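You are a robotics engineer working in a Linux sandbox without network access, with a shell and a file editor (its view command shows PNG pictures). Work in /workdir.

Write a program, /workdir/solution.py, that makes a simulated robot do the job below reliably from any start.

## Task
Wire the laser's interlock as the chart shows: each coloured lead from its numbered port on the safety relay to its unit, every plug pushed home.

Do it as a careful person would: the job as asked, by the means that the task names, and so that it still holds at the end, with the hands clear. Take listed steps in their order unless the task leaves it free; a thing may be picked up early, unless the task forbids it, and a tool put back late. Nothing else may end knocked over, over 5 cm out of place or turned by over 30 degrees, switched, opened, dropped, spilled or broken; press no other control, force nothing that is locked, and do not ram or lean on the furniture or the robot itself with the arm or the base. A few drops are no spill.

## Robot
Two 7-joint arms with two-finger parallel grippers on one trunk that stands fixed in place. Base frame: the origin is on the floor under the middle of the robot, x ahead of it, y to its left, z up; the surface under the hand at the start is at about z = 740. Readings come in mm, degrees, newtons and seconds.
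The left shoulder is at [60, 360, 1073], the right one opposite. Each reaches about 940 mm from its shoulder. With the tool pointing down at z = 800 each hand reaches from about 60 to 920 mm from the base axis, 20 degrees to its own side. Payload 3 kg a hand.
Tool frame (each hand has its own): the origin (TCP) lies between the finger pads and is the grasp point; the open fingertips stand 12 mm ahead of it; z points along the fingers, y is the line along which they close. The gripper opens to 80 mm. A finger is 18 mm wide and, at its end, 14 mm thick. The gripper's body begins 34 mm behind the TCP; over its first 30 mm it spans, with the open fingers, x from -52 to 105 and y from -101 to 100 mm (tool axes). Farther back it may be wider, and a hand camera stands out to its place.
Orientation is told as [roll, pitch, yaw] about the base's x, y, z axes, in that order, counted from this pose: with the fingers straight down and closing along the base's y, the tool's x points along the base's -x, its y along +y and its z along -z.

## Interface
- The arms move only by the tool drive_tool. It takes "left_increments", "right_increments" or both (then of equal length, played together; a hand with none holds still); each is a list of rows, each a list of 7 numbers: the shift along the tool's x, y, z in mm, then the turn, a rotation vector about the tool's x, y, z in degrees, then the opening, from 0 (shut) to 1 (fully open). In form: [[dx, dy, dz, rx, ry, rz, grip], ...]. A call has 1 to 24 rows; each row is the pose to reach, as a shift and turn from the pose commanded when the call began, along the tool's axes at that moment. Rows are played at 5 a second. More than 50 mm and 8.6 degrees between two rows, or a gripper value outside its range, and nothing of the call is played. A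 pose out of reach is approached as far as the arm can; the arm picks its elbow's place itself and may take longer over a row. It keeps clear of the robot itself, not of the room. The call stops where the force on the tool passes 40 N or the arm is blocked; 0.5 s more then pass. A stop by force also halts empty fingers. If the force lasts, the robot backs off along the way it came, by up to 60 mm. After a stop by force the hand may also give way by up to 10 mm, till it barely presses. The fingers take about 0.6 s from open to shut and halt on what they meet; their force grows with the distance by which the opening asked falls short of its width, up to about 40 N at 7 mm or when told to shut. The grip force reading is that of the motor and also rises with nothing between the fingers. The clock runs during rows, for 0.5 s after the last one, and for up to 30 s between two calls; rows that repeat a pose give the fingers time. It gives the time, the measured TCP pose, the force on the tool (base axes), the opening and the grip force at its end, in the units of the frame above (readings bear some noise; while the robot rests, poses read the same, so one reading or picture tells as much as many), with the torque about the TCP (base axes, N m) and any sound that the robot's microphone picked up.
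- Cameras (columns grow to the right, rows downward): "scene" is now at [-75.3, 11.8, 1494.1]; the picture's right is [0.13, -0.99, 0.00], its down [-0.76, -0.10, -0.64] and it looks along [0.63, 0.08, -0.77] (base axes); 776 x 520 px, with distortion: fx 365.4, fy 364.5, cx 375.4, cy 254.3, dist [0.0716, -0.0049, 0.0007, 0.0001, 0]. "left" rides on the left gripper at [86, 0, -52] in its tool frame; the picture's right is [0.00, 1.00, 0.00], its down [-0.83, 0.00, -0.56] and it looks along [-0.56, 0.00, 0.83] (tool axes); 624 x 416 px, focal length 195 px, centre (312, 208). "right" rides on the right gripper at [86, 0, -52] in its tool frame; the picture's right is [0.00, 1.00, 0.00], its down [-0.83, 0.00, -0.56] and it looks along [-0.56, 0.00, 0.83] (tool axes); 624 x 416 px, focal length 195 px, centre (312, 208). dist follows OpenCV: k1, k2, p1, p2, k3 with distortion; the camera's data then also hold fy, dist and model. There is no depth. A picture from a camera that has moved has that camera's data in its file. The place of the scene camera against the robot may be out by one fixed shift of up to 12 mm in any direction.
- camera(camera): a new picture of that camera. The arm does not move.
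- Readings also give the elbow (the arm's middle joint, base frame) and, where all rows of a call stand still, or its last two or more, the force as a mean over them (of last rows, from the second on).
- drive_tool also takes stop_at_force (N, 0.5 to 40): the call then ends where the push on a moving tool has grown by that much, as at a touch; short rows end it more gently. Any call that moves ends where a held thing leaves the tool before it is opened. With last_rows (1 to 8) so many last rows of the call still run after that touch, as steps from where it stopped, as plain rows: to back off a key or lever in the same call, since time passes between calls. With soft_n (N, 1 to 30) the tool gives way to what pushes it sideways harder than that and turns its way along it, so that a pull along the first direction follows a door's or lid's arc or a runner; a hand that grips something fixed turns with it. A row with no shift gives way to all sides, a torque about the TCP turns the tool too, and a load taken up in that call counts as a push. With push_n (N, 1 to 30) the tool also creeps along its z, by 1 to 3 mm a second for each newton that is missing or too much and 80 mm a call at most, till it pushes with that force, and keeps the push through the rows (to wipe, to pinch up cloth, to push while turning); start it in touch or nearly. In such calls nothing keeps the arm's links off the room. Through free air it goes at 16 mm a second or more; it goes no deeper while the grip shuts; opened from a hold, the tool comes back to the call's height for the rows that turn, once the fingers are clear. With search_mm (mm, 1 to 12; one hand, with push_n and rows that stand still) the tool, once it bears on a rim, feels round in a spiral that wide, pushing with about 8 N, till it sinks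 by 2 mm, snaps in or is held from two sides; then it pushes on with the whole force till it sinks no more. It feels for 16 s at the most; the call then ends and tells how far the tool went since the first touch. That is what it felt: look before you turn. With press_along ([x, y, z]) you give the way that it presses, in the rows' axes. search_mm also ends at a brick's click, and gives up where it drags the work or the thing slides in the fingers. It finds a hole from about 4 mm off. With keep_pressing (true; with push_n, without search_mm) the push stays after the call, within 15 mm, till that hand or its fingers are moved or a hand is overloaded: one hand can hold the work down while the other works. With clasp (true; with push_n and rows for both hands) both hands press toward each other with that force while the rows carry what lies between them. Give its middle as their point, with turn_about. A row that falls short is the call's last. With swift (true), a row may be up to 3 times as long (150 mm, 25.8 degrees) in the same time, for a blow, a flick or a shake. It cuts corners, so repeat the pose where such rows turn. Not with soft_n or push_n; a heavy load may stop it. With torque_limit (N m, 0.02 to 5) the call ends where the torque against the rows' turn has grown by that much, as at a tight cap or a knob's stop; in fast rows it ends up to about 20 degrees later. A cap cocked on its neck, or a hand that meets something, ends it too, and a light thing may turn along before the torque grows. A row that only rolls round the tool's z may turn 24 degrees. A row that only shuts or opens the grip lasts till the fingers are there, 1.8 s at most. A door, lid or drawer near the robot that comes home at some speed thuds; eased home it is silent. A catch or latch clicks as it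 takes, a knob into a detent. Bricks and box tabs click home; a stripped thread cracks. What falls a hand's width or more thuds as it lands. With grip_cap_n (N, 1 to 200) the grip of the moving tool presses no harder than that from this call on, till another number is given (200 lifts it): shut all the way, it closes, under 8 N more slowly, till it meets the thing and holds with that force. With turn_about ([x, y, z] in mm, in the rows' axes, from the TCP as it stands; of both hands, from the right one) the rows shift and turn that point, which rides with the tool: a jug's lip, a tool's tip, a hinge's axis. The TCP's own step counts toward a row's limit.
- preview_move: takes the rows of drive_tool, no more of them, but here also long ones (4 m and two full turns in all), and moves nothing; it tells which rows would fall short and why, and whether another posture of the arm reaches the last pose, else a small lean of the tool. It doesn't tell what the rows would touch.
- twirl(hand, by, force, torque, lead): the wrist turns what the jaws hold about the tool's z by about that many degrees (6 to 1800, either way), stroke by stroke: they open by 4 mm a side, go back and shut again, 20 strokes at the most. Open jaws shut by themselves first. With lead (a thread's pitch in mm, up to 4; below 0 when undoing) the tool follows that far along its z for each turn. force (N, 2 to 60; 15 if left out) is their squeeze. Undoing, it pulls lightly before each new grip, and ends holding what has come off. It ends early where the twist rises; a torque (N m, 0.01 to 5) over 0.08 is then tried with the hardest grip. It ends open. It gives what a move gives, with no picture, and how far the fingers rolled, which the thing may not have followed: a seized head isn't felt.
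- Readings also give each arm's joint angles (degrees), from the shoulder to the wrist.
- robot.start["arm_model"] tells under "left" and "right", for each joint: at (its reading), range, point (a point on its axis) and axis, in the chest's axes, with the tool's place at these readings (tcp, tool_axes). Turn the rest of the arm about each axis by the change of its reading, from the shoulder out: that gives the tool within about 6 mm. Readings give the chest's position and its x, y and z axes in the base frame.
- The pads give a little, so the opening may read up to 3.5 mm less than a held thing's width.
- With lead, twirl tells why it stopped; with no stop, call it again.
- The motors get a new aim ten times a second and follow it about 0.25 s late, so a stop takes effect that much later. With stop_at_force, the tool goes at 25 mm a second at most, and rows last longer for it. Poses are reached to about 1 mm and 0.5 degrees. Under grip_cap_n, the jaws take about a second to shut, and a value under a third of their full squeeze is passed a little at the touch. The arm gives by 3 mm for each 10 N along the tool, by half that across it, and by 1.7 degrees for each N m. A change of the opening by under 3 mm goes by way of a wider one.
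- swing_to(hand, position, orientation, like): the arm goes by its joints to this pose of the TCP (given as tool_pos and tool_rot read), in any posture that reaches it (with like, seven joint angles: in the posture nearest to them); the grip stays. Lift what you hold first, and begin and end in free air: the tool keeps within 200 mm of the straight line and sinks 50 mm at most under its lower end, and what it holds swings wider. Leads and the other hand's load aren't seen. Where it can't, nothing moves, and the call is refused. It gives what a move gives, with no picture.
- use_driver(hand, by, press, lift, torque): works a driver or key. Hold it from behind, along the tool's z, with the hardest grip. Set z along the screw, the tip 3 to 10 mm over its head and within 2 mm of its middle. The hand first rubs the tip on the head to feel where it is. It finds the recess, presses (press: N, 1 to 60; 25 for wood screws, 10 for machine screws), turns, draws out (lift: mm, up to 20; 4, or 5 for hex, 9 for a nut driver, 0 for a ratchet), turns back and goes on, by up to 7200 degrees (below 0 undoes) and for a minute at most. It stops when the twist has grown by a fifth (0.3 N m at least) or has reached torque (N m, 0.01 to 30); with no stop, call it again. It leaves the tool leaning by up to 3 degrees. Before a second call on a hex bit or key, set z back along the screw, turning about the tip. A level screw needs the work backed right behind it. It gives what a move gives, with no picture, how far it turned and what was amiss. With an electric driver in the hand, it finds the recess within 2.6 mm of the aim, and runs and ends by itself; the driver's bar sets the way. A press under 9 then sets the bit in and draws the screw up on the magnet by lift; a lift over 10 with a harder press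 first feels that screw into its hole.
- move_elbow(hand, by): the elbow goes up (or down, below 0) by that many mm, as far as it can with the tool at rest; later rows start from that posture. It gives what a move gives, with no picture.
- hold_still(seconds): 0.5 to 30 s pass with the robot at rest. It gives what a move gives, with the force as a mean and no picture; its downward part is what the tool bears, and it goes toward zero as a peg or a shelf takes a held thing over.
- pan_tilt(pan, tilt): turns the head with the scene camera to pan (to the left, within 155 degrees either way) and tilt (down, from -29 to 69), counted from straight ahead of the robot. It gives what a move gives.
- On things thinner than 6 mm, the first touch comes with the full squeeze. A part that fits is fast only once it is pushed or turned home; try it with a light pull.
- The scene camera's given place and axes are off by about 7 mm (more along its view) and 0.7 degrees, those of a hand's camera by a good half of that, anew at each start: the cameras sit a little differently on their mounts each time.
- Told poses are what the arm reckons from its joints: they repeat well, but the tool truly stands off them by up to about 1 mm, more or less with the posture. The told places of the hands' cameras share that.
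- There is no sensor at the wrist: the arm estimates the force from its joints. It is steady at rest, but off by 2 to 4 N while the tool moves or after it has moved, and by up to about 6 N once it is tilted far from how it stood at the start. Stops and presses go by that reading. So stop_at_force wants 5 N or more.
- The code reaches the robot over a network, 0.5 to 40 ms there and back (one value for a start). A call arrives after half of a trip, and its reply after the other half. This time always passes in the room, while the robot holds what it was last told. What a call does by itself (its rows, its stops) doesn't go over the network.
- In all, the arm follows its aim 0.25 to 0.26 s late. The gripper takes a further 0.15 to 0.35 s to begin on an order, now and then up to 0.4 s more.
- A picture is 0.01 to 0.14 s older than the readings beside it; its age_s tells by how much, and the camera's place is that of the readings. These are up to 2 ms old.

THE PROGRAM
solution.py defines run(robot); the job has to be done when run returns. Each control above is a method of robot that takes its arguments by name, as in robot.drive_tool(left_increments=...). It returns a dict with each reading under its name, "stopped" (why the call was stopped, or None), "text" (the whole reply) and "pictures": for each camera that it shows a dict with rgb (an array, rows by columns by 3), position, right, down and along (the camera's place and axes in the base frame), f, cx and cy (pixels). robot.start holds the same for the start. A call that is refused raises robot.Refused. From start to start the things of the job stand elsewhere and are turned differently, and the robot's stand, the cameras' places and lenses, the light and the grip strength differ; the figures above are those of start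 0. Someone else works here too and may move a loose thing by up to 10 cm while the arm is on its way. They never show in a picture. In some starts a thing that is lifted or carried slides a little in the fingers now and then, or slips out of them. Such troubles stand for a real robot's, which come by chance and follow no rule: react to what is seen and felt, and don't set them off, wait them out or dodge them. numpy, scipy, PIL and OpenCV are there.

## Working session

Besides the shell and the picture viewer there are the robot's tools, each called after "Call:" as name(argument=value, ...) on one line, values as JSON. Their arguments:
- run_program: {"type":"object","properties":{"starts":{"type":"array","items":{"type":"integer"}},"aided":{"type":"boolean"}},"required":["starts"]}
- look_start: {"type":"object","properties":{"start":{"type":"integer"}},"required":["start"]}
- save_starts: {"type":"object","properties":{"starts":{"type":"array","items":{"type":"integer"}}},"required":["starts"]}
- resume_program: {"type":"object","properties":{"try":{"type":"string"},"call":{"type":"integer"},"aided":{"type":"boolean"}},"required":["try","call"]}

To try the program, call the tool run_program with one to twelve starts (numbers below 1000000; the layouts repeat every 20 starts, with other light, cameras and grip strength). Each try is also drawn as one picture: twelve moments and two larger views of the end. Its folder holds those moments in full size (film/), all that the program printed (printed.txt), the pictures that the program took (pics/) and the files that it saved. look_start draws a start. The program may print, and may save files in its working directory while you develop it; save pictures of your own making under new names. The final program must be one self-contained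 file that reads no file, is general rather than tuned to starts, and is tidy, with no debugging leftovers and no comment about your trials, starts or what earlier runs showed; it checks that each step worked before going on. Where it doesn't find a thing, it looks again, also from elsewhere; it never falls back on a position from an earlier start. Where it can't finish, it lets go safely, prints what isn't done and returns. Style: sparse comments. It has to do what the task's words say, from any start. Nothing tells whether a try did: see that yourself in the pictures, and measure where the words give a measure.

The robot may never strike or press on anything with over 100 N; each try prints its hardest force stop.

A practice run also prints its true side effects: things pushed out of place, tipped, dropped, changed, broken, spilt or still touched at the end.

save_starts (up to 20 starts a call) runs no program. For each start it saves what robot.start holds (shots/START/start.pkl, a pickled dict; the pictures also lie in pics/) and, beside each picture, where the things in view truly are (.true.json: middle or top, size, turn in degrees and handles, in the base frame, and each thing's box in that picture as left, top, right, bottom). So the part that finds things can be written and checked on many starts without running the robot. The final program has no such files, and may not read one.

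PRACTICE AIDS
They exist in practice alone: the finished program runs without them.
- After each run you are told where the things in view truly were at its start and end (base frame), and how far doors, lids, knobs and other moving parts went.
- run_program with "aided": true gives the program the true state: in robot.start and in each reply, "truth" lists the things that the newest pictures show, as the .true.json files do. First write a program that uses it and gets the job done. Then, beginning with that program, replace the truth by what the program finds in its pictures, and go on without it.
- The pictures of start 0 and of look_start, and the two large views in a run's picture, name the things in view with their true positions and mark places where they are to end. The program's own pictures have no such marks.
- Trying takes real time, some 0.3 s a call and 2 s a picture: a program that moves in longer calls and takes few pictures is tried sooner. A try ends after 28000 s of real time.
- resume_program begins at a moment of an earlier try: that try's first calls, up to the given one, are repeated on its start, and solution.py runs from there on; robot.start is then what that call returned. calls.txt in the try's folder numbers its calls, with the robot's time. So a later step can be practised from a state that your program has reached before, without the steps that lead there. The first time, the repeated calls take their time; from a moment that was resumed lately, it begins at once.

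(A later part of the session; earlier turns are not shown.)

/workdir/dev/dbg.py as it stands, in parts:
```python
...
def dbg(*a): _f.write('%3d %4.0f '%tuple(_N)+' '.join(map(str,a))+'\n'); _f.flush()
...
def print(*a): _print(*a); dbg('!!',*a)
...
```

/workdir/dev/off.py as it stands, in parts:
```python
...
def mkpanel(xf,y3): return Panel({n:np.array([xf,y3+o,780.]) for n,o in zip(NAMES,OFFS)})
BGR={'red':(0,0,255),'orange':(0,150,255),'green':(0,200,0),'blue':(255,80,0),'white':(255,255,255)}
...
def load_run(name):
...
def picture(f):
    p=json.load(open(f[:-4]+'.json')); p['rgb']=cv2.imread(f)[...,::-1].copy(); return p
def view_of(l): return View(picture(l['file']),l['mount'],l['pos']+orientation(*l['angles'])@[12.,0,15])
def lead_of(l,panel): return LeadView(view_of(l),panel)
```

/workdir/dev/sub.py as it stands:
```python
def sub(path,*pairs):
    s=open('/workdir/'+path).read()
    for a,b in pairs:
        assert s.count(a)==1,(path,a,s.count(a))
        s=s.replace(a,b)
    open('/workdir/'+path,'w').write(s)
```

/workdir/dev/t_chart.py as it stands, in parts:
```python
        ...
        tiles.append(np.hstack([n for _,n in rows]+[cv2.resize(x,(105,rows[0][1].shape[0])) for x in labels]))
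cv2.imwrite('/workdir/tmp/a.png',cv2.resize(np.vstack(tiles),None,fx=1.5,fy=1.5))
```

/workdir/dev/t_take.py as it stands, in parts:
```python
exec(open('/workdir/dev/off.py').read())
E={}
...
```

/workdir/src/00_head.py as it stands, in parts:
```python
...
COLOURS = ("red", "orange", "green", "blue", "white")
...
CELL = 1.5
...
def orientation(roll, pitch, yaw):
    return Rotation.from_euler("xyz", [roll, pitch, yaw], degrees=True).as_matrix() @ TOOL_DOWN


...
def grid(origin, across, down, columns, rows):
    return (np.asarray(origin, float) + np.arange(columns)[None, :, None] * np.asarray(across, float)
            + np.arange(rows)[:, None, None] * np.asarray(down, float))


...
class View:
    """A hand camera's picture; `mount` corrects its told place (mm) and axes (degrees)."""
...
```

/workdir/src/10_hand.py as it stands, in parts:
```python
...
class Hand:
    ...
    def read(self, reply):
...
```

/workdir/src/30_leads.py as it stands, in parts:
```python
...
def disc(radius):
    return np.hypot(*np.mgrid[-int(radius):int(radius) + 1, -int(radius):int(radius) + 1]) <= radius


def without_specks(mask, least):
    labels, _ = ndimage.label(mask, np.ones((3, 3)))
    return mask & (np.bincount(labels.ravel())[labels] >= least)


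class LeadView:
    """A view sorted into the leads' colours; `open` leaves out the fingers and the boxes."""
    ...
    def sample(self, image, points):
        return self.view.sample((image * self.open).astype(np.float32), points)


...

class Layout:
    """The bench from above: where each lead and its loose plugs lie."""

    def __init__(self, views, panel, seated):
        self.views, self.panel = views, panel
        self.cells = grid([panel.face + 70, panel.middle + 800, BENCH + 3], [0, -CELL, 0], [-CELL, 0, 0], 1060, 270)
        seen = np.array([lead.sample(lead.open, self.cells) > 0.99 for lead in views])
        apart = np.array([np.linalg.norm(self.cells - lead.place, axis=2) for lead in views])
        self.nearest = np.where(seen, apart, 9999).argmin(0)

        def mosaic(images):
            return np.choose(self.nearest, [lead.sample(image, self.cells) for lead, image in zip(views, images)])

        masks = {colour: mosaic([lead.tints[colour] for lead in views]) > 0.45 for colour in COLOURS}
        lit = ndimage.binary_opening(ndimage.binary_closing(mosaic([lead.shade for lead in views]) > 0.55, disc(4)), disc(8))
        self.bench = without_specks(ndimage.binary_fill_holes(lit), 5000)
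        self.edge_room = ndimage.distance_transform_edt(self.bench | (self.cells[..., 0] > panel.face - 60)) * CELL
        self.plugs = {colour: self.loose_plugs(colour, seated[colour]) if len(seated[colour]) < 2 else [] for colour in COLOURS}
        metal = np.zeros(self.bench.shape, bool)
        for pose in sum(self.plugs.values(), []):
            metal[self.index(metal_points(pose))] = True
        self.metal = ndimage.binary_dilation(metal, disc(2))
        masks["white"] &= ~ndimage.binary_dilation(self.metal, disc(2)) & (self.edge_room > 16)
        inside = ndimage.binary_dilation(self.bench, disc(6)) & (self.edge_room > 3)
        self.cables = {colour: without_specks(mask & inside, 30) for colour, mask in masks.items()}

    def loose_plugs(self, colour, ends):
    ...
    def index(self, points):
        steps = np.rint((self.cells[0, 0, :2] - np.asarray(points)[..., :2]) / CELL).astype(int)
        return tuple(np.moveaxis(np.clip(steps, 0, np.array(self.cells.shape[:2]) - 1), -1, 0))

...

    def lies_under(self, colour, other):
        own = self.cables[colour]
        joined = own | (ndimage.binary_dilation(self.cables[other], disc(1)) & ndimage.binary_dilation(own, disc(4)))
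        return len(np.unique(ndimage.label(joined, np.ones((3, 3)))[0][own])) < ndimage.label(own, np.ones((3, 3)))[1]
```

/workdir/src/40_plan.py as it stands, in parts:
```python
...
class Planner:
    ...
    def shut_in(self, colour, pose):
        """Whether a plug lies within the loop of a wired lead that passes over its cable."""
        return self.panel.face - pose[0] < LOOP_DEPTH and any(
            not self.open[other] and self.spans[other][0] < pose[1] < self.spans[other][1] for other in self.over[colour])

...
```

```bash
cd /workdir; awk 'NR%2==0{print $3}' tmp/mem.txt | sort -n | tail -1; grep -h "END\|PANEL" runs/013_*/dbg.txt | cut -c1-110; grep -n "SEE\|MOVE" runs/013_start1/dbg.txt | head -6 | cut -c1-400; for s in 6 12; do echo == $s; grep -B5 -A1 '!! the' runs/013_start$s/dbg.txt | cut -c1-200; done
```

```text
1157
 43   67 PANEL 743.8 145.1 [ 3.3  1.3 -3.2 -0.2  0.   0.4] [ 1.1 -2.8 -5.  -0.4 -0.2  0.2] {'green': [74, -170
558  861 END 8 MB 239
 42   60 PANEL 644.9 144.5 [-0.6  1.2  8.5  0.2 -0.1 -0. ] [ -0.    0.5 -11.5   0.1  -0.2   0. ] {'green': [74
446  696 END 10 MB 232
 42   64 PANEL 644.2 194.7 [ 0.8  0.7 -3.1  0.2  0.2  0.5] [-0.3  2.7  2.6 -0.3 -0.  -0. ] {'green': [74, -169
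440  694 END 10 MB 232
 42   63 PANEL 694.6 96.1 [ 0.5  3.9 -1.4 -0.3 -0.1 -0. ] [-1.7  1.1 -2.5 -0.  -0.1 -0. ] {'green': [74, -170]
485  790 END 10 MB 233
 43   64 PANEL 694.4 46.0 [ 0.2 -0.3  2.6 -0.1  0.5 -0.1] [ 0.5  1.3  0.9  0.1 -0.2  0.7] {'green': [74, -170]
450  701 END 10 MB 229
 43   66 PANEL 795.1 144.9 [ 0.2 -1.5  3.5 -0.3 -0.2 -0.4] [-0.6  0.4  1.6 -0.4 -0.2 -0.2] {'green': [73, -169
466  726 END 10 MB 234
8: 51   78 SEE {'red': [(-176, 75, 34), (-73, -32, 19)], 'orange': [(-102, 232, 21), (-147, 344, 22)], 'green': [(-168, -261, -32), (-114, -162, -31)], 'blue': [(-93, 16, 0), (-117, -99, 0)], 'white': [(-38, -323, 20), (4, -436, 19)]} {'green': ['blue'], 'blue': ['green']} parks 1
9: 51   78 MOVE left blue [-117.4  -99.2    7.3] 1 -> [-105.   432.9   45. ] hoist 532 grip 0.0 cpu 0.2
15: 82  133 SEE {'red': [(-72, 13, -39), (-32, 168, -22)], 'orange': [(-101, 234, 16), (-147, 349, 14)], 'green': [(-152, 314, -53), (-185, 324, -118)], 'blue': [(-178, 466, -16), (-108, 434, 3)], 'white': [(-38, -323, 20), (5, -436, 18)]} {'green': ['blue']} parks 0
16: 82  133 MOVE left orange [-101.4  234.3    7.3] 16 -> unit of port 3 hoist -165 grip 0.0 cpu 0.2
26:119  196 SEE {'red': [(-72, 14, -40), (-32, 168, -21)], 'orange': [(-168, -142, 38)], 'green': [(-161, 324, -101), (-117, 330, -32)], 'blue': [(-112, 442, 17), (-173, 467, -8)], 'white': [(-38, -323, 22), (5, -437, 17)]} {'green': ['blue']} parks 1
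27:119  196 MOVE right orange [-169.  -142.7    7.3] 38 -> port 3  grip 0.0 cpu 0.2
== 6
388  595    play r {'push_n': 5} [-21.3 170.2  48.8] F [-5.3 -3.3 -0.1] gap 13.3 []
389  602    play r {} [-21.3 170.1  48.8] F [-0.4 -1.4  1.3] gap 24.4 []
390  603    OFF [ 1.7 -2.5 -2.6] [ 0.2 -0.2 -0.4] F [-2.  -2.5 -4. ] [ 20.5  66.2  49.1  61.7 -73.3  61.9  76.6]
391  604    OFF [ -1.8  -2.1 -13.5] [-1.5  1.3  0.5] F [ -3.4  -6.  -23.2] [ 19.9  64.1  52.4  60.6 -71.8  67.3  73.2]
393  606    OFF [-0.5 -1.  -8.2] [-0.5  0.6 -0.1] F [ -4.2  -5.7 -34.6] [ 19.7  63.5  52.2  61.1 -71.8  66.5  74.2]
393  606 !! the right hand did not get through: it fell short
394  607    OFF [ 241.   794.1 -102.6] [ -0.1 -24.5  -0.1] F [-0.2 -0.5  1.6] [ 15.2  59.3  52.5  69.4 -71.   64.1  76.3]
394  607    play r {} [-53.4 148.1 207.4] F [-0.2 -0.5  1.6] gap 24.4 ['stops so far: 1, the hardest at 40 N', 'stopped in row 2 (right hand): the force on the tool passed its limit at 40 N (the readi
394  607 !! the right hand did not get through: stopped in row 2 (right hand): the force on the tool passed its limit at 40 N (the readings are from after the stop); the commanded pose is now the meas
395  612    play r {} [-294.8 -646.   309. ] F [ 0.3 -1.3  1.6] gap 24.4 ['stops so far: 1, the hardest at 40 N']
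== 12
243  383    play l {'push_n': 22} [-22.4 171.4  48.7] F [-22.7   2.4   5.3] gap 13.9 ['heard: snap']
244  385    play l {'push_n': 5} [-22.4 171.4  48.6] F [-4.7  2.5  1.4] gap 13.9 []
245  386    play l {} [-21.3 170.4  48.4] F [-1.8 -0.7  0.6] gap 23.8 []
247  390    OFF [  0.    0.  -53.3] [ 0.1 -0.   0. ] F [-1.1 -0.3  0.9] [-127.4  -36.5  116.2  122.  -105.5  -32.6  118.2]
247  390    play l {} [-47.6 170.9 156.7] F [-1.1 -0.3  0.9] gap 79.9 ['left hand out of reach, approached as far as the arm can: row 1 (row 1: joint 6, 7 at its end (1 is at the shoulder); short by 2
247  390 !! the left hand did not get through: it fell short
248  391    OFF [ -0.3   1.2 -45.4] [-0.  -0.5 -0.1] F [-1.5  1.4 -0.2] [-126.4  -35.8  114.9  122.2 -106.1  -32.7  118.6]
248  391    play l {} [-47.9 172.1 164.6] F [-1.5  1.4 -0.2] gap 79.9 ['left hand out of reach, approached as far as the arm can: row 1 (row 1: joint 6, 7 at its end (1 is at the shoulder); short by 1
249  392    OFF [ -1.4   0.1 -35.8] [-0.4 -0.5  0.1] F [-1.6  0.1  0.9] [-125.3  -34.7  113.5  122.6 -106.6  -33.   118.8]
249  392    play l {} [-49.3 172.2 174.2] F [-1.6  0.1  0.9] gap 79.9 ['left hand out of reach, approached as far as the arm can: row 1 (row 1: joint 6, 7 at its end (1 is at the shoulder); short by 1
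249  392 !! the left hand did not get through: it fell short
250  392    OFF [ -1.1   0.9 -25. ] [ 0.1 -0.5 -0.6] F [-1.5  0.8  0.5] [-123.8  -33.7  111.7  122.8 -107.7  -33.4  118.9]
250  392    play l {} [-50.4 173.1 185. ] F [-1.5  0.8  0.5] gap 79.9 ['left hand out of reach, approached as far as the arm can: row 1 (row 1: joint 6, 7 at its end (1 is at the shoulder); short by 2
251  393    OFF [ -1.4   1.  -14.8] [-0.4 -1.1  0. ] F [-1.4  1.3  0.2] [-122.5  -31.9  110.2  123.9 -107.9  -32.8  118.3]
251  393    play l {} [-51.8 174.1 195.2] F [-1.4  1.3  0.2] gap 79.9 ['left hand out of reach, approached as far as the arm can: row 1 (row 1: joint 6, 7 at its end (1 is at the shoulder); short by 1
253  395    OFF [ -1.6   0.9 -12.1] [-0.5 -1.1 -0. ] F [-2.1  0.2 -0.5] [-122.   -31.9  109.5  123.7 -108.3  -33.2  118.9]
253  395    play l {} [-52.  174.  197.9] F [-2.1  0.2 -0.5] gap 79.9 ['left hand out of reach, approached as far as the arm can: row 1 (row 1: joint 6, 7 at its end (1 is at the shoulder); short by 1
253  395 !! the left hand did not get through: it fell short
254  396    OFF [-1.4  1.4 -2.2] [ 0.1 -0.5 -0.5] F [-1.7  0.6 -0.3] [-120.5  -31.   107.7  123.9 -109.4  -33.5  118.9]
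```

View /workdir/runs/013_start1/film.png

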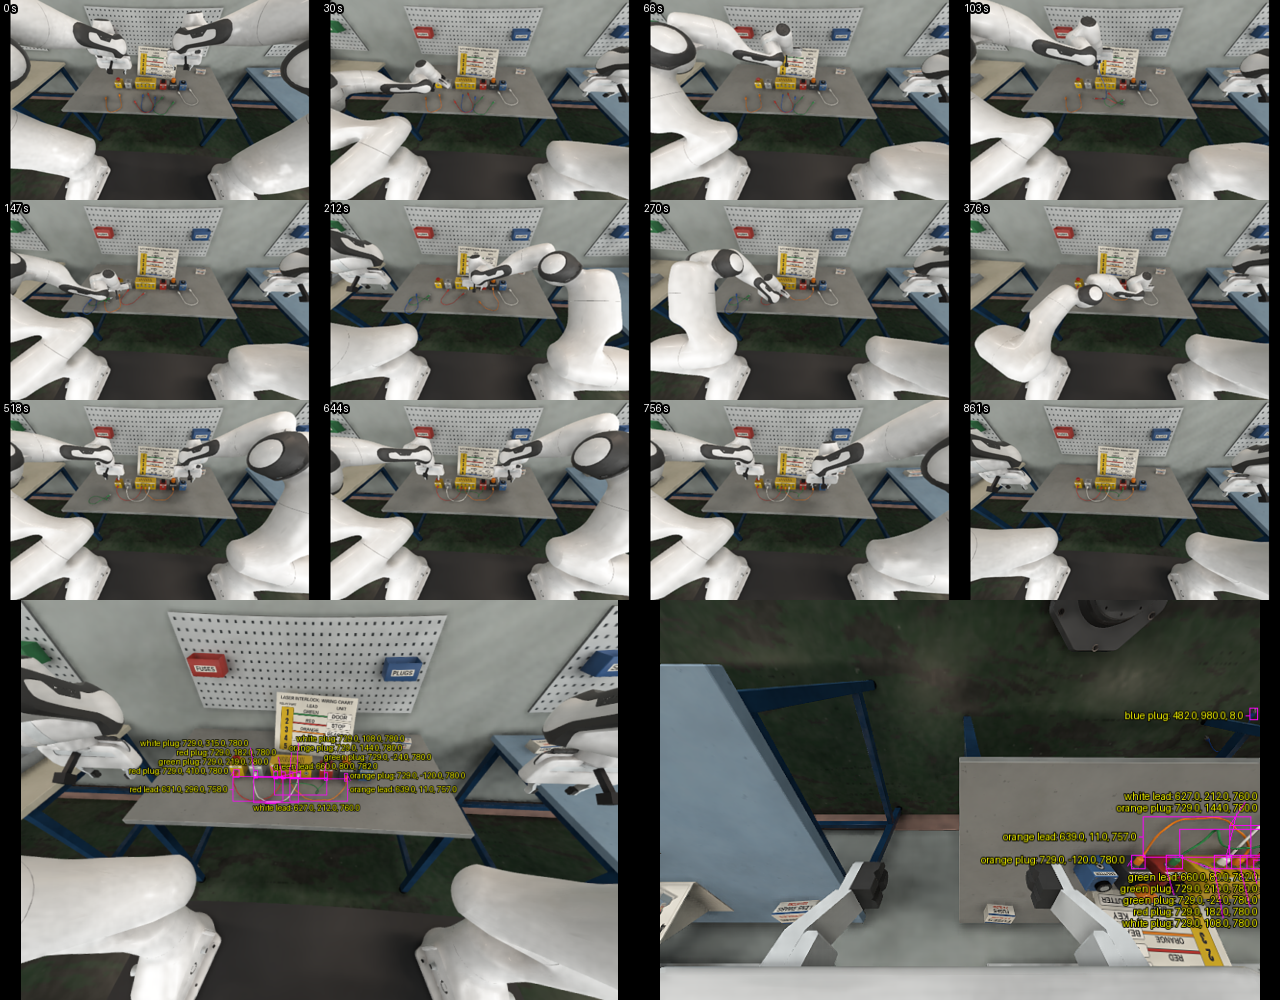

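```bash
cd /workdir && grep "SEE\|MOVE" runs/013_start1/dbg.txt | cut -c1-330 | sed -n '5,24p' | sed 's/  */ /g'; cat > dev/mosaic.py <<'E'
exec(open('/workdir/dev/off.py').read())
# usage: run y0 y1 n1 n2 ... : true-colour top views of the surveys ending at calls n
r=sys.argv[1]; y0,y1=map(float,sys.argv[2:4]); log,P=load_run(r); S=[l for l in log if l['tag']=='survey']; out=[]
for a,b in zip(S[::2],S[1::2]):
    if str(b['n']) not in sys.argv[4:]: continue
    V=[view_of(l) for l in (a,b)]; w=int(y1-y0); cells=grid([P.face+30,P.sockets[3][1]+y1,743],[0,-1,0],[-1,0,0],w,330)
    k=np.argmin([np.linalg.norm(cells-v.place,axis=2) for v in V],0); im=np.where(k[...,None]==0,*[v.sample(v.rgb,cells) for v in V])
    im=np.clip(im*1.4,0,255).astype(np.uint8)[...,::-1].copy(); cv2.putText(im,str(b['n']),(5,20),0,0.6,(0,255,255),2); out.append(im)
n=max(1,1600//out[0].shape[1]); out+=[out[0]*0]*(-len(out)%n if len(out)>n else 0)
im=np.vstack([np.hstack(out[i:i+n]) for i in range(0,len(out),n)]); s=min(1600/im.shape[1],2.5)
cv2.imwrite('/workdir/tmp/a.png',cv2.resize(im,None,fx=s,fy=s,interpolation=cv2.INTER_CUBIC))
E
python3 dev/mosaic.py 013_start1 -330 150 51; cp tmp/a.png tmp/b.png
```

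```text
119 196 SEE {'red': [(-72, 14, -40), (-32, 168, -21)], 'orange': [(-168, -142, 38)], 'green': [(-161, 324, -101), (-117, 330, -32)], 'blue': [(-112, 442, 17), (-173, 467, -8)], 'white': [(-38, -323, 22), (5, -437, 17)]} {'green': ['blue']} parks 1
119 196 MOVE right orange [-169. -142.7 7.3] 38 -> port 3 grip 0.0 cpu 0.2
154 251 SEE {'red': [(-72, 13, -40), (-33, 167, -21)], 'green': [(-161, 323, -102), (-117, 329, -32)], 'blue': [(-112, 442, 18), (-172, 466, -8)], 'white': [(-37, -323, 21), (6, -436, 16)]} {'green': ['blue']} parks 1
154 251 MOVE left red [-72.9 13.6 7.3] -40 -> port 2 hoist 137 grip 0.0 cpu 0.2
190 309 SEE {'red': [(-149, 166, 36)], 'green': [(-161, 323, -102), (-117, 329, -33)], 'blue': [(-112, 442, 18), (-172, 466, -9)], 'white': [(-38, -323, 21), (4, -436, 19)]} {'green': ['blue']} parks 1
190 309 MOVE left red [-149.6 166.1 7.3] 37 -> unit of port 2 grip 0.0 cpu 0.2
223 357 SEE {'green': [(-161, 323, -101), (-117, 329, -33)], 'blue': [(-113, 442, 19), (-172, 466, -9)], 'white': [(-38, -323, 20), (5, -437, 17)]} {'green': ['blue']} parks 1
223 357 MOVE left white [ -38. -324. 7.3] 21 -> unit of port 4 hoist 70 grip 2.5 cpu 0.2
260 421 SEE {'green': [(-161, 323, -101), (-117, 330, -33)], 'blue': [(-112, 442, 17), (-172, 467, -9)], 'white': [(-143, 50, -32)]} {'green': ['blue']} parks 1
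260 421 MOVE left white [-143.7 50.9 7.3] -32 -> port 4 grip 18.0 cpu 0.1
292 467 SEE {'green': [(-161, 323, -102), (-116, 330, -33)], 'blue': [(-112, 442, 18), (-172, 467, -9)]} {'green': ['blue']} parks 1
292 467 MOVE left blue [-112.2 442.7 7.3] 18 -> [-105. 572.9 45. ] hoist 672 grip 0.2 cpu 0.1
323 518 SEE {'green': [(-161, 327, -108), (-116, 329, -37)]} {} parks 0
323 518 MOVE left green [-116.1 329.9 7.3] -37 -> port 1 hoist 14 grip 0.0 cpu 0.1
361 582 SEE {'green': [(-173, 41, -107)]} {} parks 0
361 582 MOVE left green [-173.6 41.7 7.3] -108 -> unit of port 1 grip 23.2 cpu 0.1
395 646 SEE {} {} parks 0
403 654 SEE {} {} parks 0
411 664 SEE {} {} parks 0
438 700 SEE {} {} parks 0
```

View /workdir/tmp/b.png

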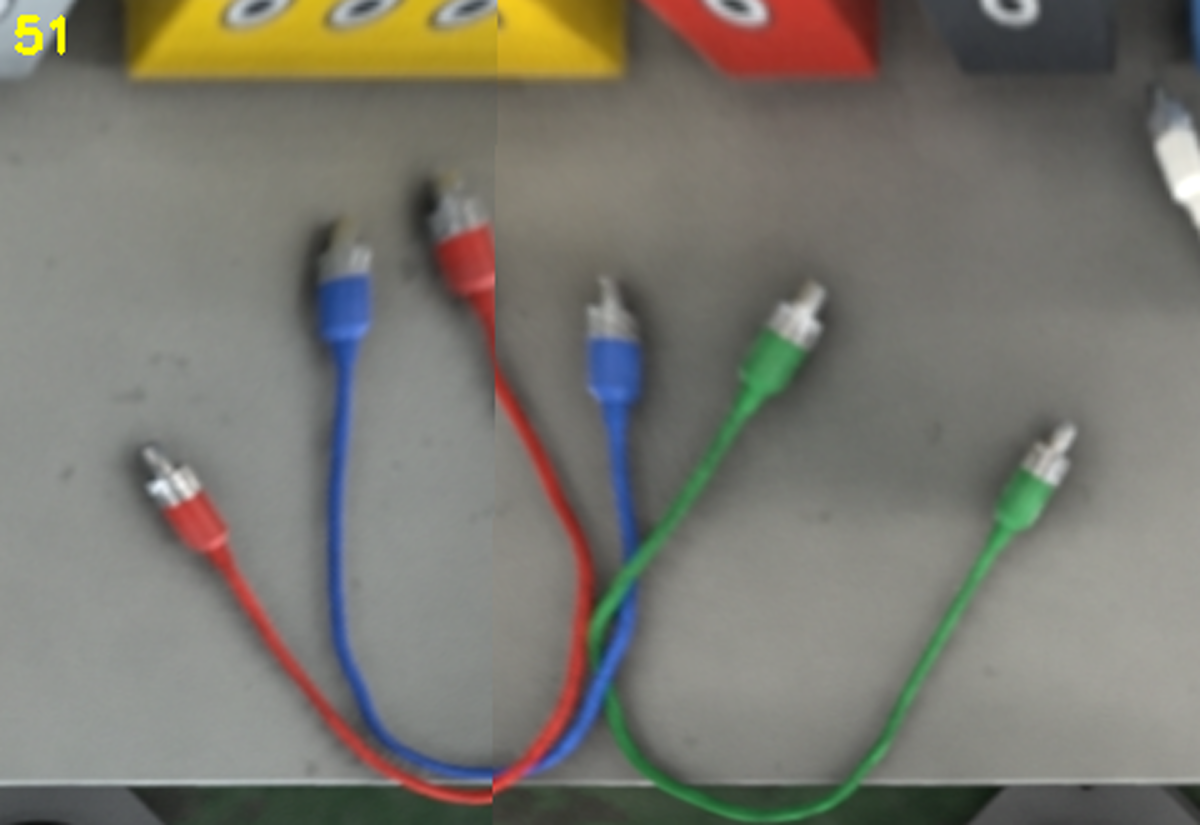

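```bash
cd /workdir && python3 dev/mosaic.py 013_start1 150 900 82 292 323 ; cp tmp/a.png tmp/b.png; sed -n '/^292/,/^323/p' runs/013_start1/dbg.txt | cut -c1-200 | grep -v SEE; grep "SEE\|MOVE" runs/013_start6/dbg.txt | cut -c1-250 | tail -12 | sed 's/  */ /g'
```

```text
292  467 MOVE left blue [-112.2  442.7    7.3] 18 -> [-105.   572.9   45. ] hoist 672 grip 0.2 cpu 0.1
300  479    close [-113.6  440.2   11.6] [25.9 -9.7] best 0.8 [  0.  -25.   15.9] 30.5 1.5 truth [(array([ 1.3,  0.5, -1.6]), 26.0, 79)]
305  484    play l {'stop_at_force': 8} [-115.2  439.8   20.6] F [ 0.1 -0.8  0.5] gap 30.4 []
306  486    play l {} [-115.2  439.7   20.6] F [ 0.6 -1.1  0.6] gap 13.7 []
312  504    play l {'stop_at_force': 8} [-105.4  572.8   17.4] F [1.1 0.8 2.1] gap 13.7 []
315  508    play l {} [-106.8  572.7  209.8] F [1.8 1.  0.2] gap 80.2 ['heard: thud, thud, thud']
320  516    OFF [ 1.8 -1.9 -1. ] [-0.1 -0.2 -0.3] F [-0.8  1.2  1.1] [ -7.1   0.9  26.1 131.1   1.4  52.6  18.4]
190 295 SEE {'red': [(-65, 63, 0), (-63, 183, 0)], 'orange': [(-97, 253, -14), (-129, 136, -16)], 'white': [(-121, -450, 13), (-150, -333, 13)]} {'red': ['orange']} parks 0
190 295 MOVE left orange [-97.2 253.6 7.3] -14 -> port 3 hoist -80 grip 0.0 cpu 0.2
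228 356 SEE {'red': [(-65, 64, 1), (-63, 183, 0)], 'orange': [(-167, -111, -40)], 'white': [(-121, -450, 13), (-150, -333, 14)]} {} parks 0
228 356 MOVE left orange [-167.5 -111.4 7.3] -41 -> unit of port 3 grip 3.4 cpu 0.3
261 404 SEE {'red': [(-64, 63, 1), (-63, 183, -1)], 'white': [(-120, -450, 13), (-150, -333, 13)]} {} parks 0
261 404 MOVE left red [-63.7 183.6 7.3] -1 -> unit of port 2 hoist 165 grip 0.0 cpu 0.1
298 464 SEE {'red': [(-118, 143, -20)], 'white': [(-121, -450, 13), (-150, -332, 14)]} {} parks 0
298 464 MOVE left red [-118.8 143.3 7.3] -21 -> port 2 grip 0.0 cpu 0.1
330 505 SEE {'white': [(-121, -450, 13), (-150, -333, 14)]} {} parks 0
330 505 MOVE right white [-121.3 -450.3 7.3] 14 -> port 4 hoist 62 grip 0.0 cpu 0.4
366 564 SEE {'white': [(-155, 90, 39)]} {} parks 0
366 564 MOVE right white [-155.1 90.6 7.3] 40 -> unit of port 4 grip 3.4 cpu 0.2
```

View /workdir/tmp/b.png

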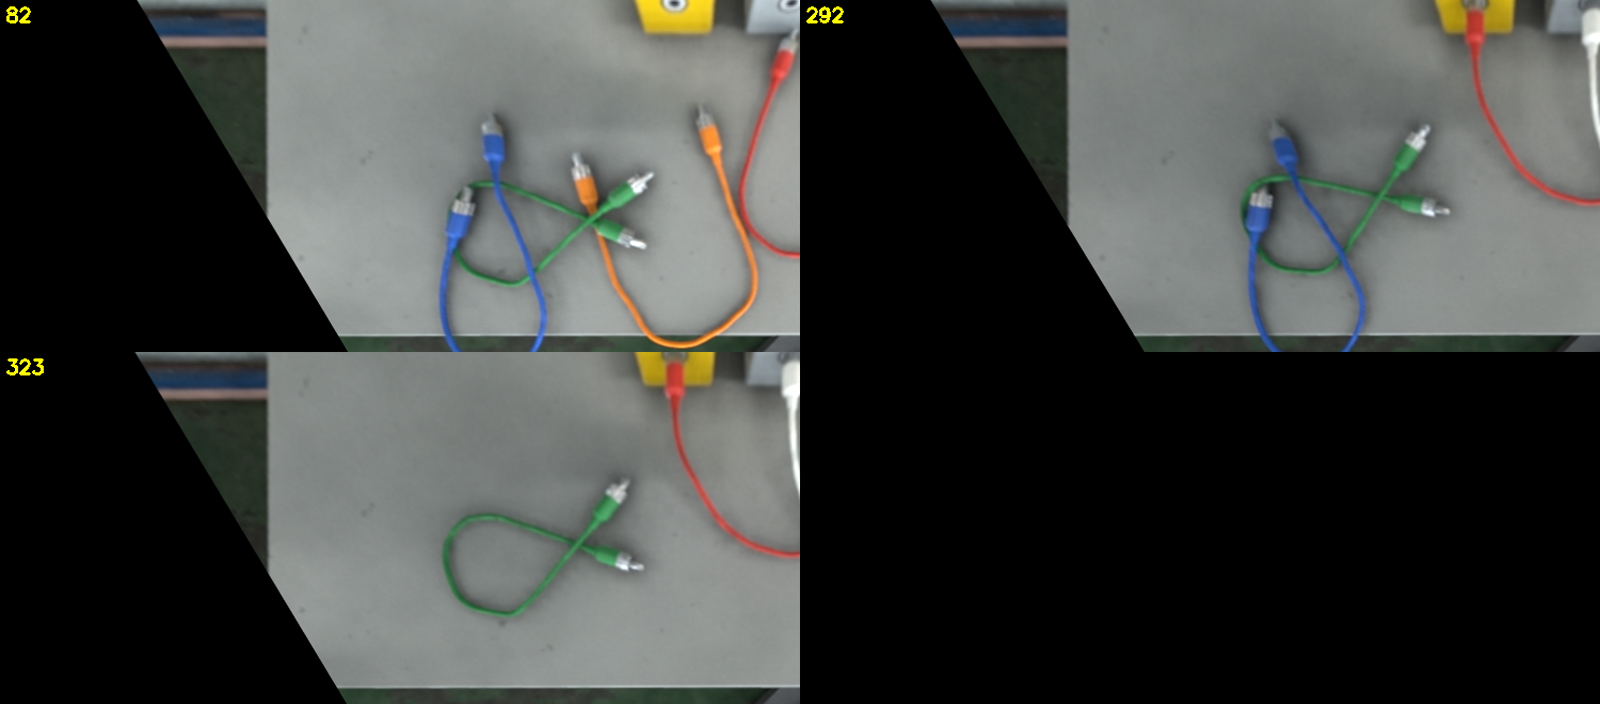

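```bash
cd /workdir && python3 - <<'E'
exec(open('/workdir/dev/off.py').read())
log,P=load_run('013_start6'); sel=[l for l in log if 320<l['n']<410 and (l['tag']!='survey' or l['side']=='left')]
print([(l['n'],l['tag'],l['side']) for l in sel])
for l in sel: print(l['n'],[np.round(np.array(t['centre'])-[P.face,P.sockets[3][1],740]).tolist() for t in l['truth'] if t['name']=='red lead'],end=' ')
ims=[cv2.imread(l['file'])[::-1,::-1].copy() for l in sel if l['n'] in(326,330,362,366) or l['n']>366][:6]
for im,l in zip(ims,[l for l in sel if l['n'] in(326,330,362,366) or l['n']>366]): cv2.putText(im,str(l['n']),(5,20),0,0.6,(0,255,255),2)
cv2.imwrite('tmp/a.png',cv2.resize(np.vstack([np.hstack(ims[:3]),np.hstack(ims[3:6])]),None,fx=.85,fy=.85))
E
sed -n '/^366/,/^391/p' runs/013_start6/dbg.txt | cut -c1-170 | grep -v SEE
```

```text
[(326, 'survey', 'left'), (335, 'take', 'right'), (338, 'take', 'right'), (341, 'take', 'right'), (351, 'held_height', 'right'), (366, 'survey', 'left'), (372, 'take', 'right'), (375, 'take', 'right'), (378, 'take', 'right'), (384, 'held_height', 'right'), (399, 'inspect', 'left'), (404, 'inspect', 'left')]
326 [[-113.0, 150.0, 19.0]] 335 [[-113.0, 150.0, 19.0]] 338 [[-113.0, 150.0, 19.0]] 341 [[-113.0, 150.0, 19.0]] 351 [[-113.0, 150.0, 19.0]] 366 [[-113.0, 150.0, 19.0]] 372 [[-113.0, 150.0, 19.0]] 375 [[-113.0, 150.0, 19.0]] 378 [[-113.0, 150.0, 19.0]] 384 [[-70.0, 173.0, 45.0]] 399 [[-70.0, 158.0, 92.0]] 404 [[-70.0, 158.0, 92.0]] 366  564 MOVE right white [-155.1   90.6    7.3] 40 -> unit of port 4  grip 3.4 cpu 0.2
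369  571    swing right [500.  136.7 980. ] max x 515 (ends 500 499) min z 924
375  576    close [-163.7   83.7    7.3] [39.2  0. ] best 0.0 [  0.  -25.   39.2] 26.0 1.5 truth [(array([ 0.5, -0.9, -0.3]), 40.0, 90)]
380  582    play r {'stop_at_force': 8} [-164.2   82.2   16.5] F [-0.6 -0.7  1.1] gap 25.5 []
381  583    play r {} [-164.1   82.2   16.5] F [-0.3 -0.3  0.9] gap 13.7 []
384  588    held [-10.28, 0.96] back 35.0 truth (array([ 1.8, -0.4, -9.7]), 0.0, 89)
386  591    play r {'stop_at_force': 8} [-27.4 169.9  49.6] F [ 0.6 -1.1  1.3] gap 13.7 ["stopped in row 12 (right hand): the force on the tool changed by as much as was 
387  593    play r {'push_n': 22} [-21.2 170.4  48.9] F [-18.8 -10.6   2.4] gap 13.3 ['heard: snap']
388  595    play r {'push_n': 5} [-21.3 170.2  48.8] F [-5.3 -3.3 -0.1] gap 13.3 []
389  602    play r {} [-21.3 170.1  48.8] F [-0.4 -1.4  1.3] gap 24.4 []
390  603    OFF [ 1.7 -2.5 -2.6] [ 0.2 -0.2 -0.4] F [-2.  -2.5 -4. ] [ 20.5  66.2  49.1  61.7 -73.3  61.9  76.6]
391  604    OFF [ -1.8  -2.1 -13.5] [-1.5  1.3  0.5] F [ -3.4  -6.  -23.2] [ 19.9  64.1  52.4  60.6 -71.8  67.3  73.2]
```

View /workdir/tmp/a.png

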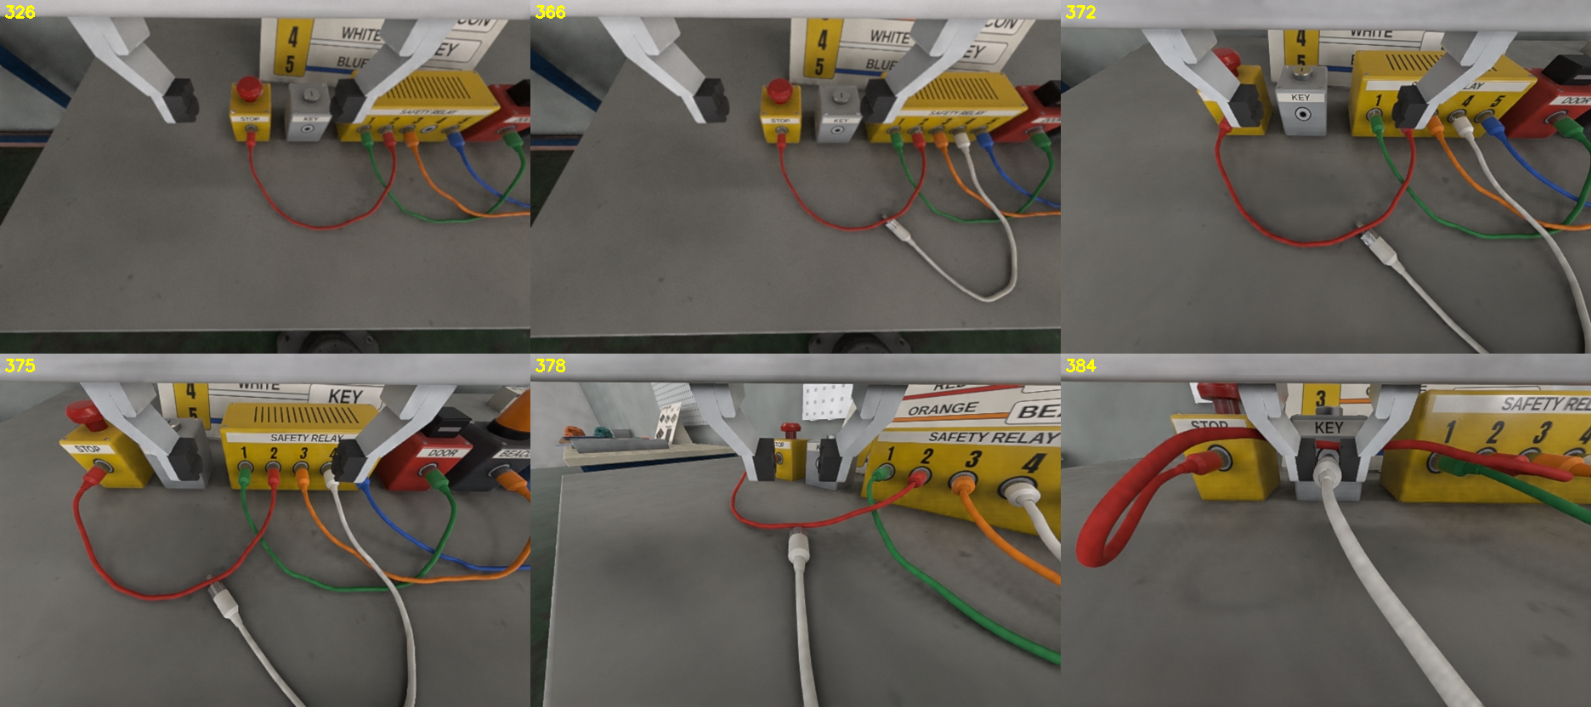

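```bash
cd /workdir && python3 - <<'E'
exec(open('/workdir/dev/off.py').read())
st=pickle.load(open('shots/0/start.pkl','rb')); print(np.array(st['arm_model']['left']['range']).T, list(st.keys()))
for r in ['013_start%d'%s for s in(1,6,7,12,17,18)]+['012_start3','011_start0','011_start8','011_start11','011_start13','010_start2']:
    log,P=load_run(r); S=[l for l in log if l['tag']=='survey'][:2]
    lay=Layout([lead_of(l,P) for l in S],P,{c:set() for c in COLOURS}); o=np.array([P.face,P.sockets[3][1]])
    row=lay.cells[int(170/CELL),lay.bench[int(170/CELL)]][:,1]-o[1]; col=lay.cells[lay.bench[:,330],330][:,0]-o[0]; col2=lay.cells[lay.bench[:,730],730][:,0]-o[0]
    print(r,o,'y',row.min().round(),row.max().round(),'front',col.min(),col2.min())
E
grep -n "swing" runs/013_start12/dbg.txt | sed -n '10,20p'; sed -n '/^222/,/^243/p' runs/013_start12/dbg.txt | cut -c1-170 | grep -v SEE | head
```

```text
[[-164.  -99. -164.    6. -164.  -33. -209.]
 [ 164.   99.  164.  174.  164.  179.  119.]] ['stopped', 'text', 'time_s', 'left_tool_pos', 'left_tool_rot', 'left_contact_force', 'left_wrist_torque', 'left_finger_gap', 'left_grasp_force', 'left_joint angles', 'left_elbow', 'right_tool_pos', 'right_tool_rot', 'right_contact_force', 'right_wrist_torque', 'right_finger_gap', 'right_grasp_force', 'right_joint angles', 'right_elbow', 'chest position', 'chest axes', 'head pan, tilt', 'pictures', 'arm_model']
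013_start1 [743.8 145.1] y -740.0 649.0 front -294.5 -282.5
013_start6 [694.4  46. ] y -740.0 649.0 front -284.0 -282.5
013_start7 [795.1 144.9] y -739.0 647.0 front -282.5 -282.5
013_start12 [644.9 144.5] y -740.0 649.0 front -282.5 -287.0
013_start17 [644.2 194.7] y -738.0 649.0 front -293.0 -282.5
013_start18 [694.6  96.1] y -741.0 648.0 front -284.0 -284.0
012_start3 [694.8  94.3] y -739.0 649.0 front -282.5 -282.5
011_start0 [646.1 144.4] y -738.0 649.0 front -282.5 -287.0
011_start8 [694.   44.5] y -740.0 646.0 front -281.0 -284.0
011_start11 [696.   45.1] y -737.0 648.0 front -281.0 -282.5
011_start13 [644.9  94.8] y -740.0 649.0 front -284.0 -282.5
86:260  406    swing right [ 500.  -193.1  980. ] max x 515 (ends 401 499) min z 979
89:266  417    swing left [500.  185.5 980. ] max x 500 (ends 499 500) min z 870
100:299  468    swing left [500.  530.5 980. ] max x 500 (ends 499 500) min z 853
112:337  534    swing left [500.   32.5 980. ] max x 500 (ends 499 500) min z 807
123:370  582    swing right [ 500.  -484.4  980. ] max x 499 (ends 499 499) min z 839
134:406  642    swing right [ 400. -600. 1050.] max x 418 (ends 400 399) min z 901
143:441  689    swing right [ 500.  -120.9  980. ] max x 530 (ends 400 499) min z 980Traceback (most recent call last):
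  File "<stdin>", line 4, in <module>
  File "<string>", line 21, in load_run
TypeError: list indices must be integers or slices, not str
```

```bash
cd /workdir && python3 - <<'E'
exec(open('dev/sub.py').read())
s=open('src/30_leads.py').read()
a=s.index("    def lies_under")
s=s[:a].rstrip()+"\n"
s=s.replace('''        def mosaic(images):
            return np.choose(self.nearest, [lead.sample(image, self.cells) for lead, image in zip(views, images)])

        masks = {colour: mosaic([lead.tints[colour] for lead in views]) > 0.45 for colour in COLOURS}
        lit = ndimage.binary_opening(ndimage.binary_closing(mosaic([lead.shade for lead in views]) > 0.55, disc(4)), disc(8))
''','''        shade = np.choose(self.nearest, [lead.sample(lead.shade, self.cells) for lead in views])
        lit = ndimage.binary_opening(ndimage.binary_closing(shade > 0.55, disc(4)), disc(8))
''')
s=s.replace('''        self.metal = ndimage.binary_dilation(metal, disc(2))
        masks["white"] &= ~ndimage.binary_dilation(self.metal, disc(2)) & (self.edge_room > 16)
        inside = ndimage.binary_dilation(self.bench, disc(6)) & (self.edge_room > 3)
        self.cables = {colour: without_specks(mask & inside, 30) for colour, mask in masks.items()}
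''','''        around = ndimage.distance_transform_edt(~self.bench) * CELL < 45
        plain = ~ndimage.binary_dilation(metal, disc(4)) & (self.edge_room > 10)
        masks = [{colour: without_specks((lead.sample(tint, self.cells) > 0.4) & (plain if colour == "white" else around), 12)
                  for colour, tint in lead.tints.items()} for lead in views]
        self.cables = {colour: without_specks(np.choose(self.nearest, [own[colour] for own in masks]) & (self.edge_room > 3), 30)
                       for colour in COLOURS}
        self.crossings = [(lower, upper, self.cells[cell]) for k, own in enumerate(masks)
                          for lower, upper, cell in crossings(own) if self.nearest[cell] == k]
''')
s=s.replace('''class Layout:''','''def crossings(masks):
    """Where one lead's mask breaks off at another and goes on beyond it, as (lower, upper, cell)."""
    reach = {colour: cv2.distanceTransform((~mask).astype(np.uint8), cv2.DIST_L2, 3) for colour, mask in masks.items()}
    for lower, upper in itertools.permutations(masks, 2):
        bridges, _ = ndimage.label((reach[upper] < 2.5) & (reach[lower] < 7), np.ones((3, 3)))
        for label, box in enumerate(ndimage.find_objects(bridges), 1):
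            box = tuple(slice(max(part.start - 5, 0), part.stop + 5) for part in box)
            pieces, _ = ndimage.label(masks[lower][box], np.ones((3, 3)))
            if len(np.unique(pieces[(bridges[box] == label) & (pieces > 0)])) > 1:
                yield lower, upper, tuple(np.rint(np.argwhere(bridges[box] == label).mean(0)).astype(int) + [part.start for part in box])


class Layout:''')
open('src/30_leads.py','w').write(s)
E
cat > dev/t_cross.py <<'E'
exec(open('/workdir/dev/off.py').read())
import re
def first_survey(r):
    t=open(f'/workdir/runs/{r}/dbg.txt').read(); m=re.search(r'PANEL (\S+) (\S+) \[(.*?)\] \[(.*?)\]',t); P=mkpanel(float(m[1]),float(m[2]))
    mounts={'left':np.array(m[3].split(),float),'right':np.array(m[4].split(),float)}; V=[]
    for f in sorted(glob.glob(f'/workdir/runs/{r}/pics/*t.png'),key=lambda f:int(os.path.basename(f).split('_')[0]))[2:]:
        p=json.load(open(f[:-4]+'.json'))
        if abs(p['along'][2]+0.928)<0.02 and len(V)<2:
            side=f[:-4].split('_')[-1]; rot=orientation(0,12,0); pos=np.array(p['position'])-rot@[86,0,-52]
            V.append(View(picture(f),mounts[side],pos+rot@[12.,0,15]))
    return V,P
out=[]
for r in sys.argv[1:]:
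    V,P=first_survey(r); t=time.process_time(); lay=Layout([LeadView(v,P) for v in V],P,{c:set() for c in COLOURS}); t=time.process_time()-t
    im=np.where(lay.nearest[...,None]==0,*[v.sample(v.rgb,lay.cells) for v in V]); im=np.clip(im*1.3,0,255).astype(np.uint8)[...,::-1]
    im=cv2.resize(im,None,fx=2.3,fy=2.3,interpolation=cv2.INTER_CUBIC)
    for lo,up,p in lay.crossings:
        c=tuple(int(x*2.3) for x in lay.index(p)[::-1]); cv2.circle(im,c,16,BGR[up],1); cv2.putText(im,up[0]+'/'+lo[0],(c[0]+14,c[1]-8),0,0.5,(0,255,255),1)
    im=im[130:600,440:2040].copy(); cv2.putText(im,r,(5,20),0,0.6,(0,255,255),2); out.append(im); print(r,round(t,2),[(u[0]+'/'+l[0]) for l,u,_ in lay.crossings])
cv2.imwrite('/workdir/tmp/a.png',np.vstack(out))
E
python3 dev/t_cross.py 013_start1 013_start6 013_start7
```

```text
013_start1 1.87 ['b/g', 'g/b']
013_start6 1.88 ['o/r', 'b/g']
013_start7 1.22 ['o/r']
```

View /workdir/tmp/a.png

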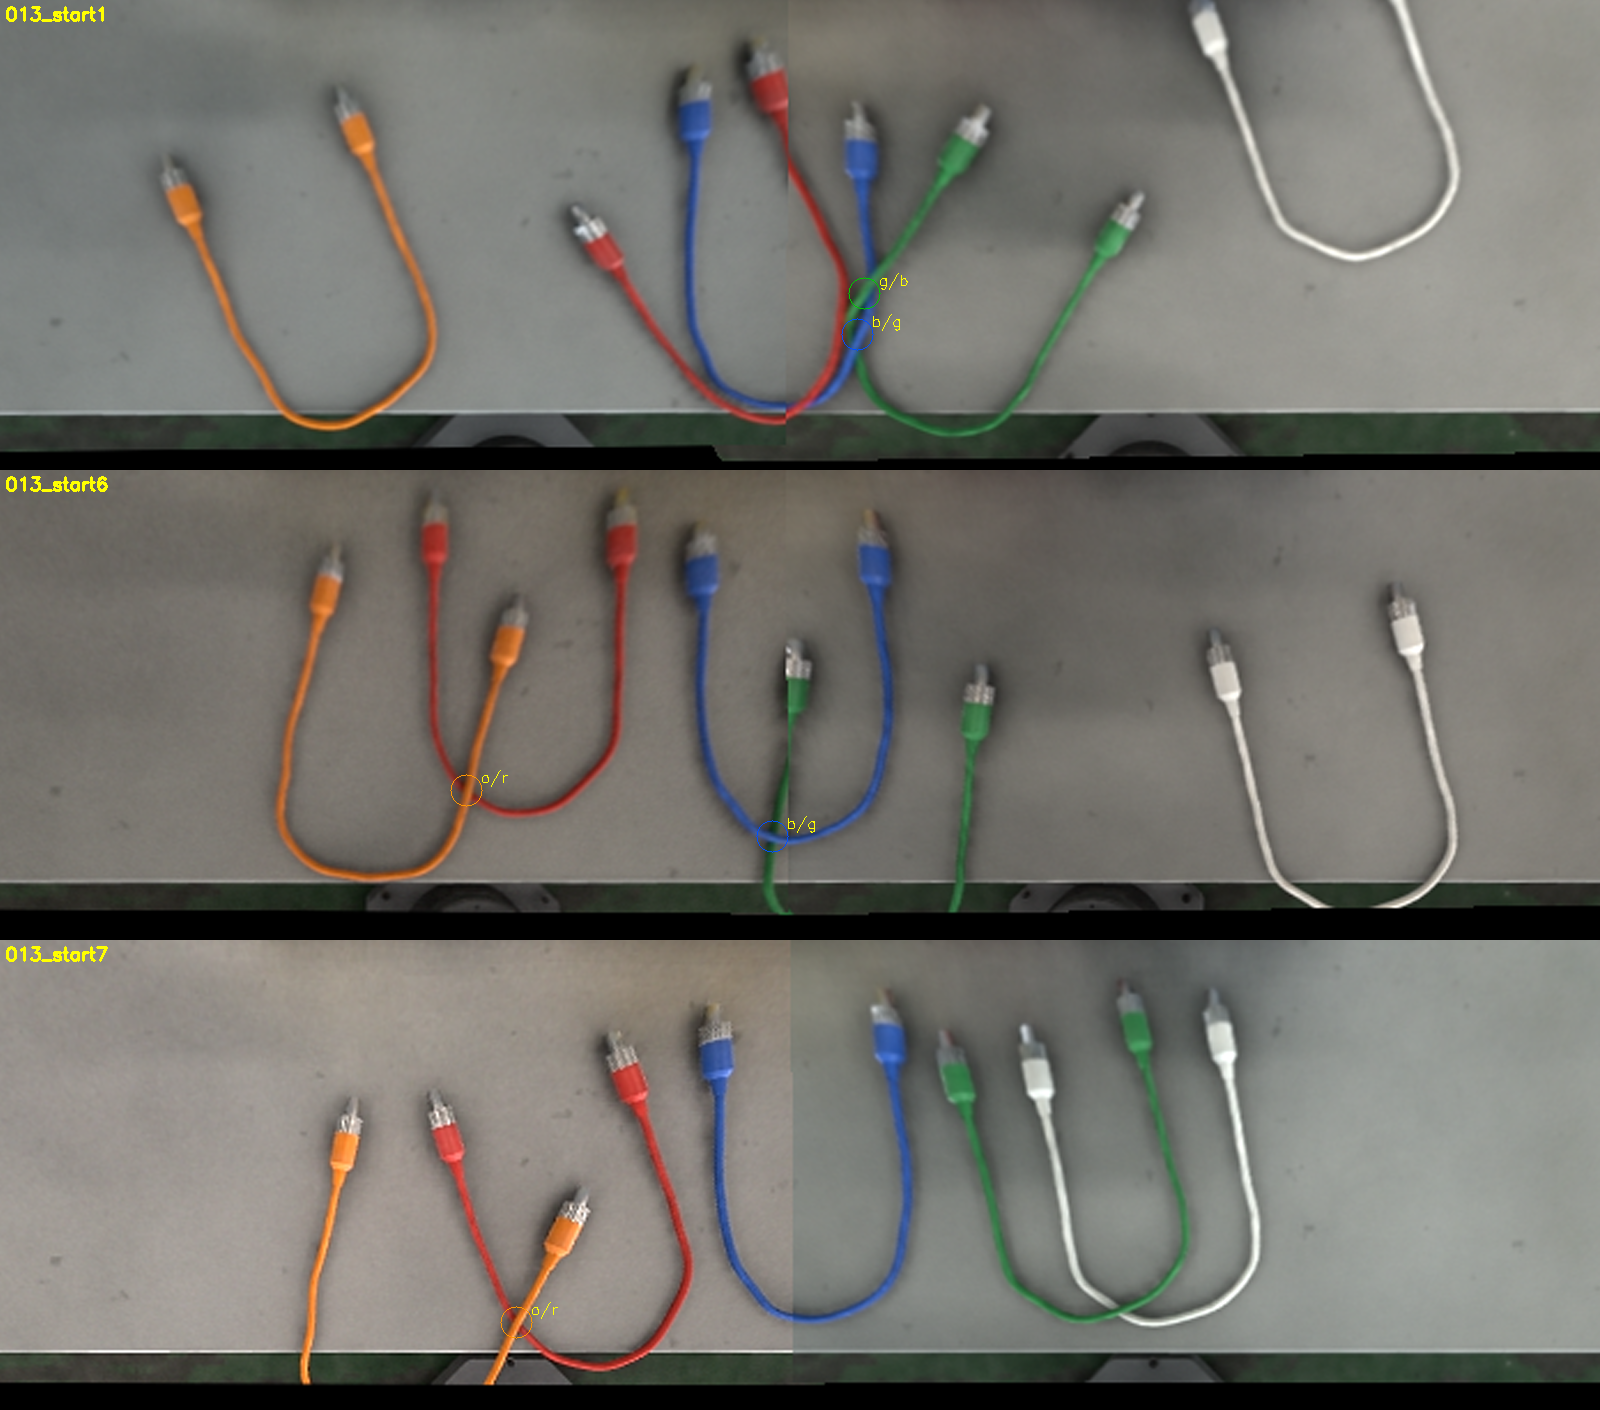

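```bash
cd /workdir && sed -i 's/(reach\[upper\] < 2.5) \& (reach\[lower\] < 7)/(reach[upper] < 3.5) \& (reach[lower] < 11)/' src/30_leads.py && python3 - <<'E'
s=open('/workdir/dev/t_cross.py').read()
s=s.replace("im=im[130:600,440:2040].copy()","im=im[200:600,560:1880].copy()").replace("cv2.imwrite('/workdir/tmp/a.png',np.vstack(out))","out+=[out[0]*0]*(len(out)%2); cv2.imwrite('/workdir/tmp/a.png',cv2.resize(np.vstack([np.hstack(out[i:i+2]) for i in range(0,len(out),2)]),None,fx=.72,fy=.72,interpolation=cv2.INTER_AREA))")
open('/workdir/dev/t_cross.py','w').write(s)
E
python3 dev/t_cross.py 013_start1 013_start7 013_start12 013_start17 013_start18 012_start3 012_start5 012_start9 012_start14 012_start15
```

```text
013_start1 1.68 ['b/g', 'g/b']
013_start7 1.1 ['o/r']
013_start12 1.13 []
013_start17 1.46 ['b/g']
013_start18 1.43 ['r/b']
012_start3 1.31 ['o/r']
012_start5 1.42 ['b/g', 'r/b']
012_start9 1.73 ['b/g', 'o/r']
012_start14 1.39 ['b/r', 'w/g']
012_start15 1.95 ['b/r', 'r/b']
```

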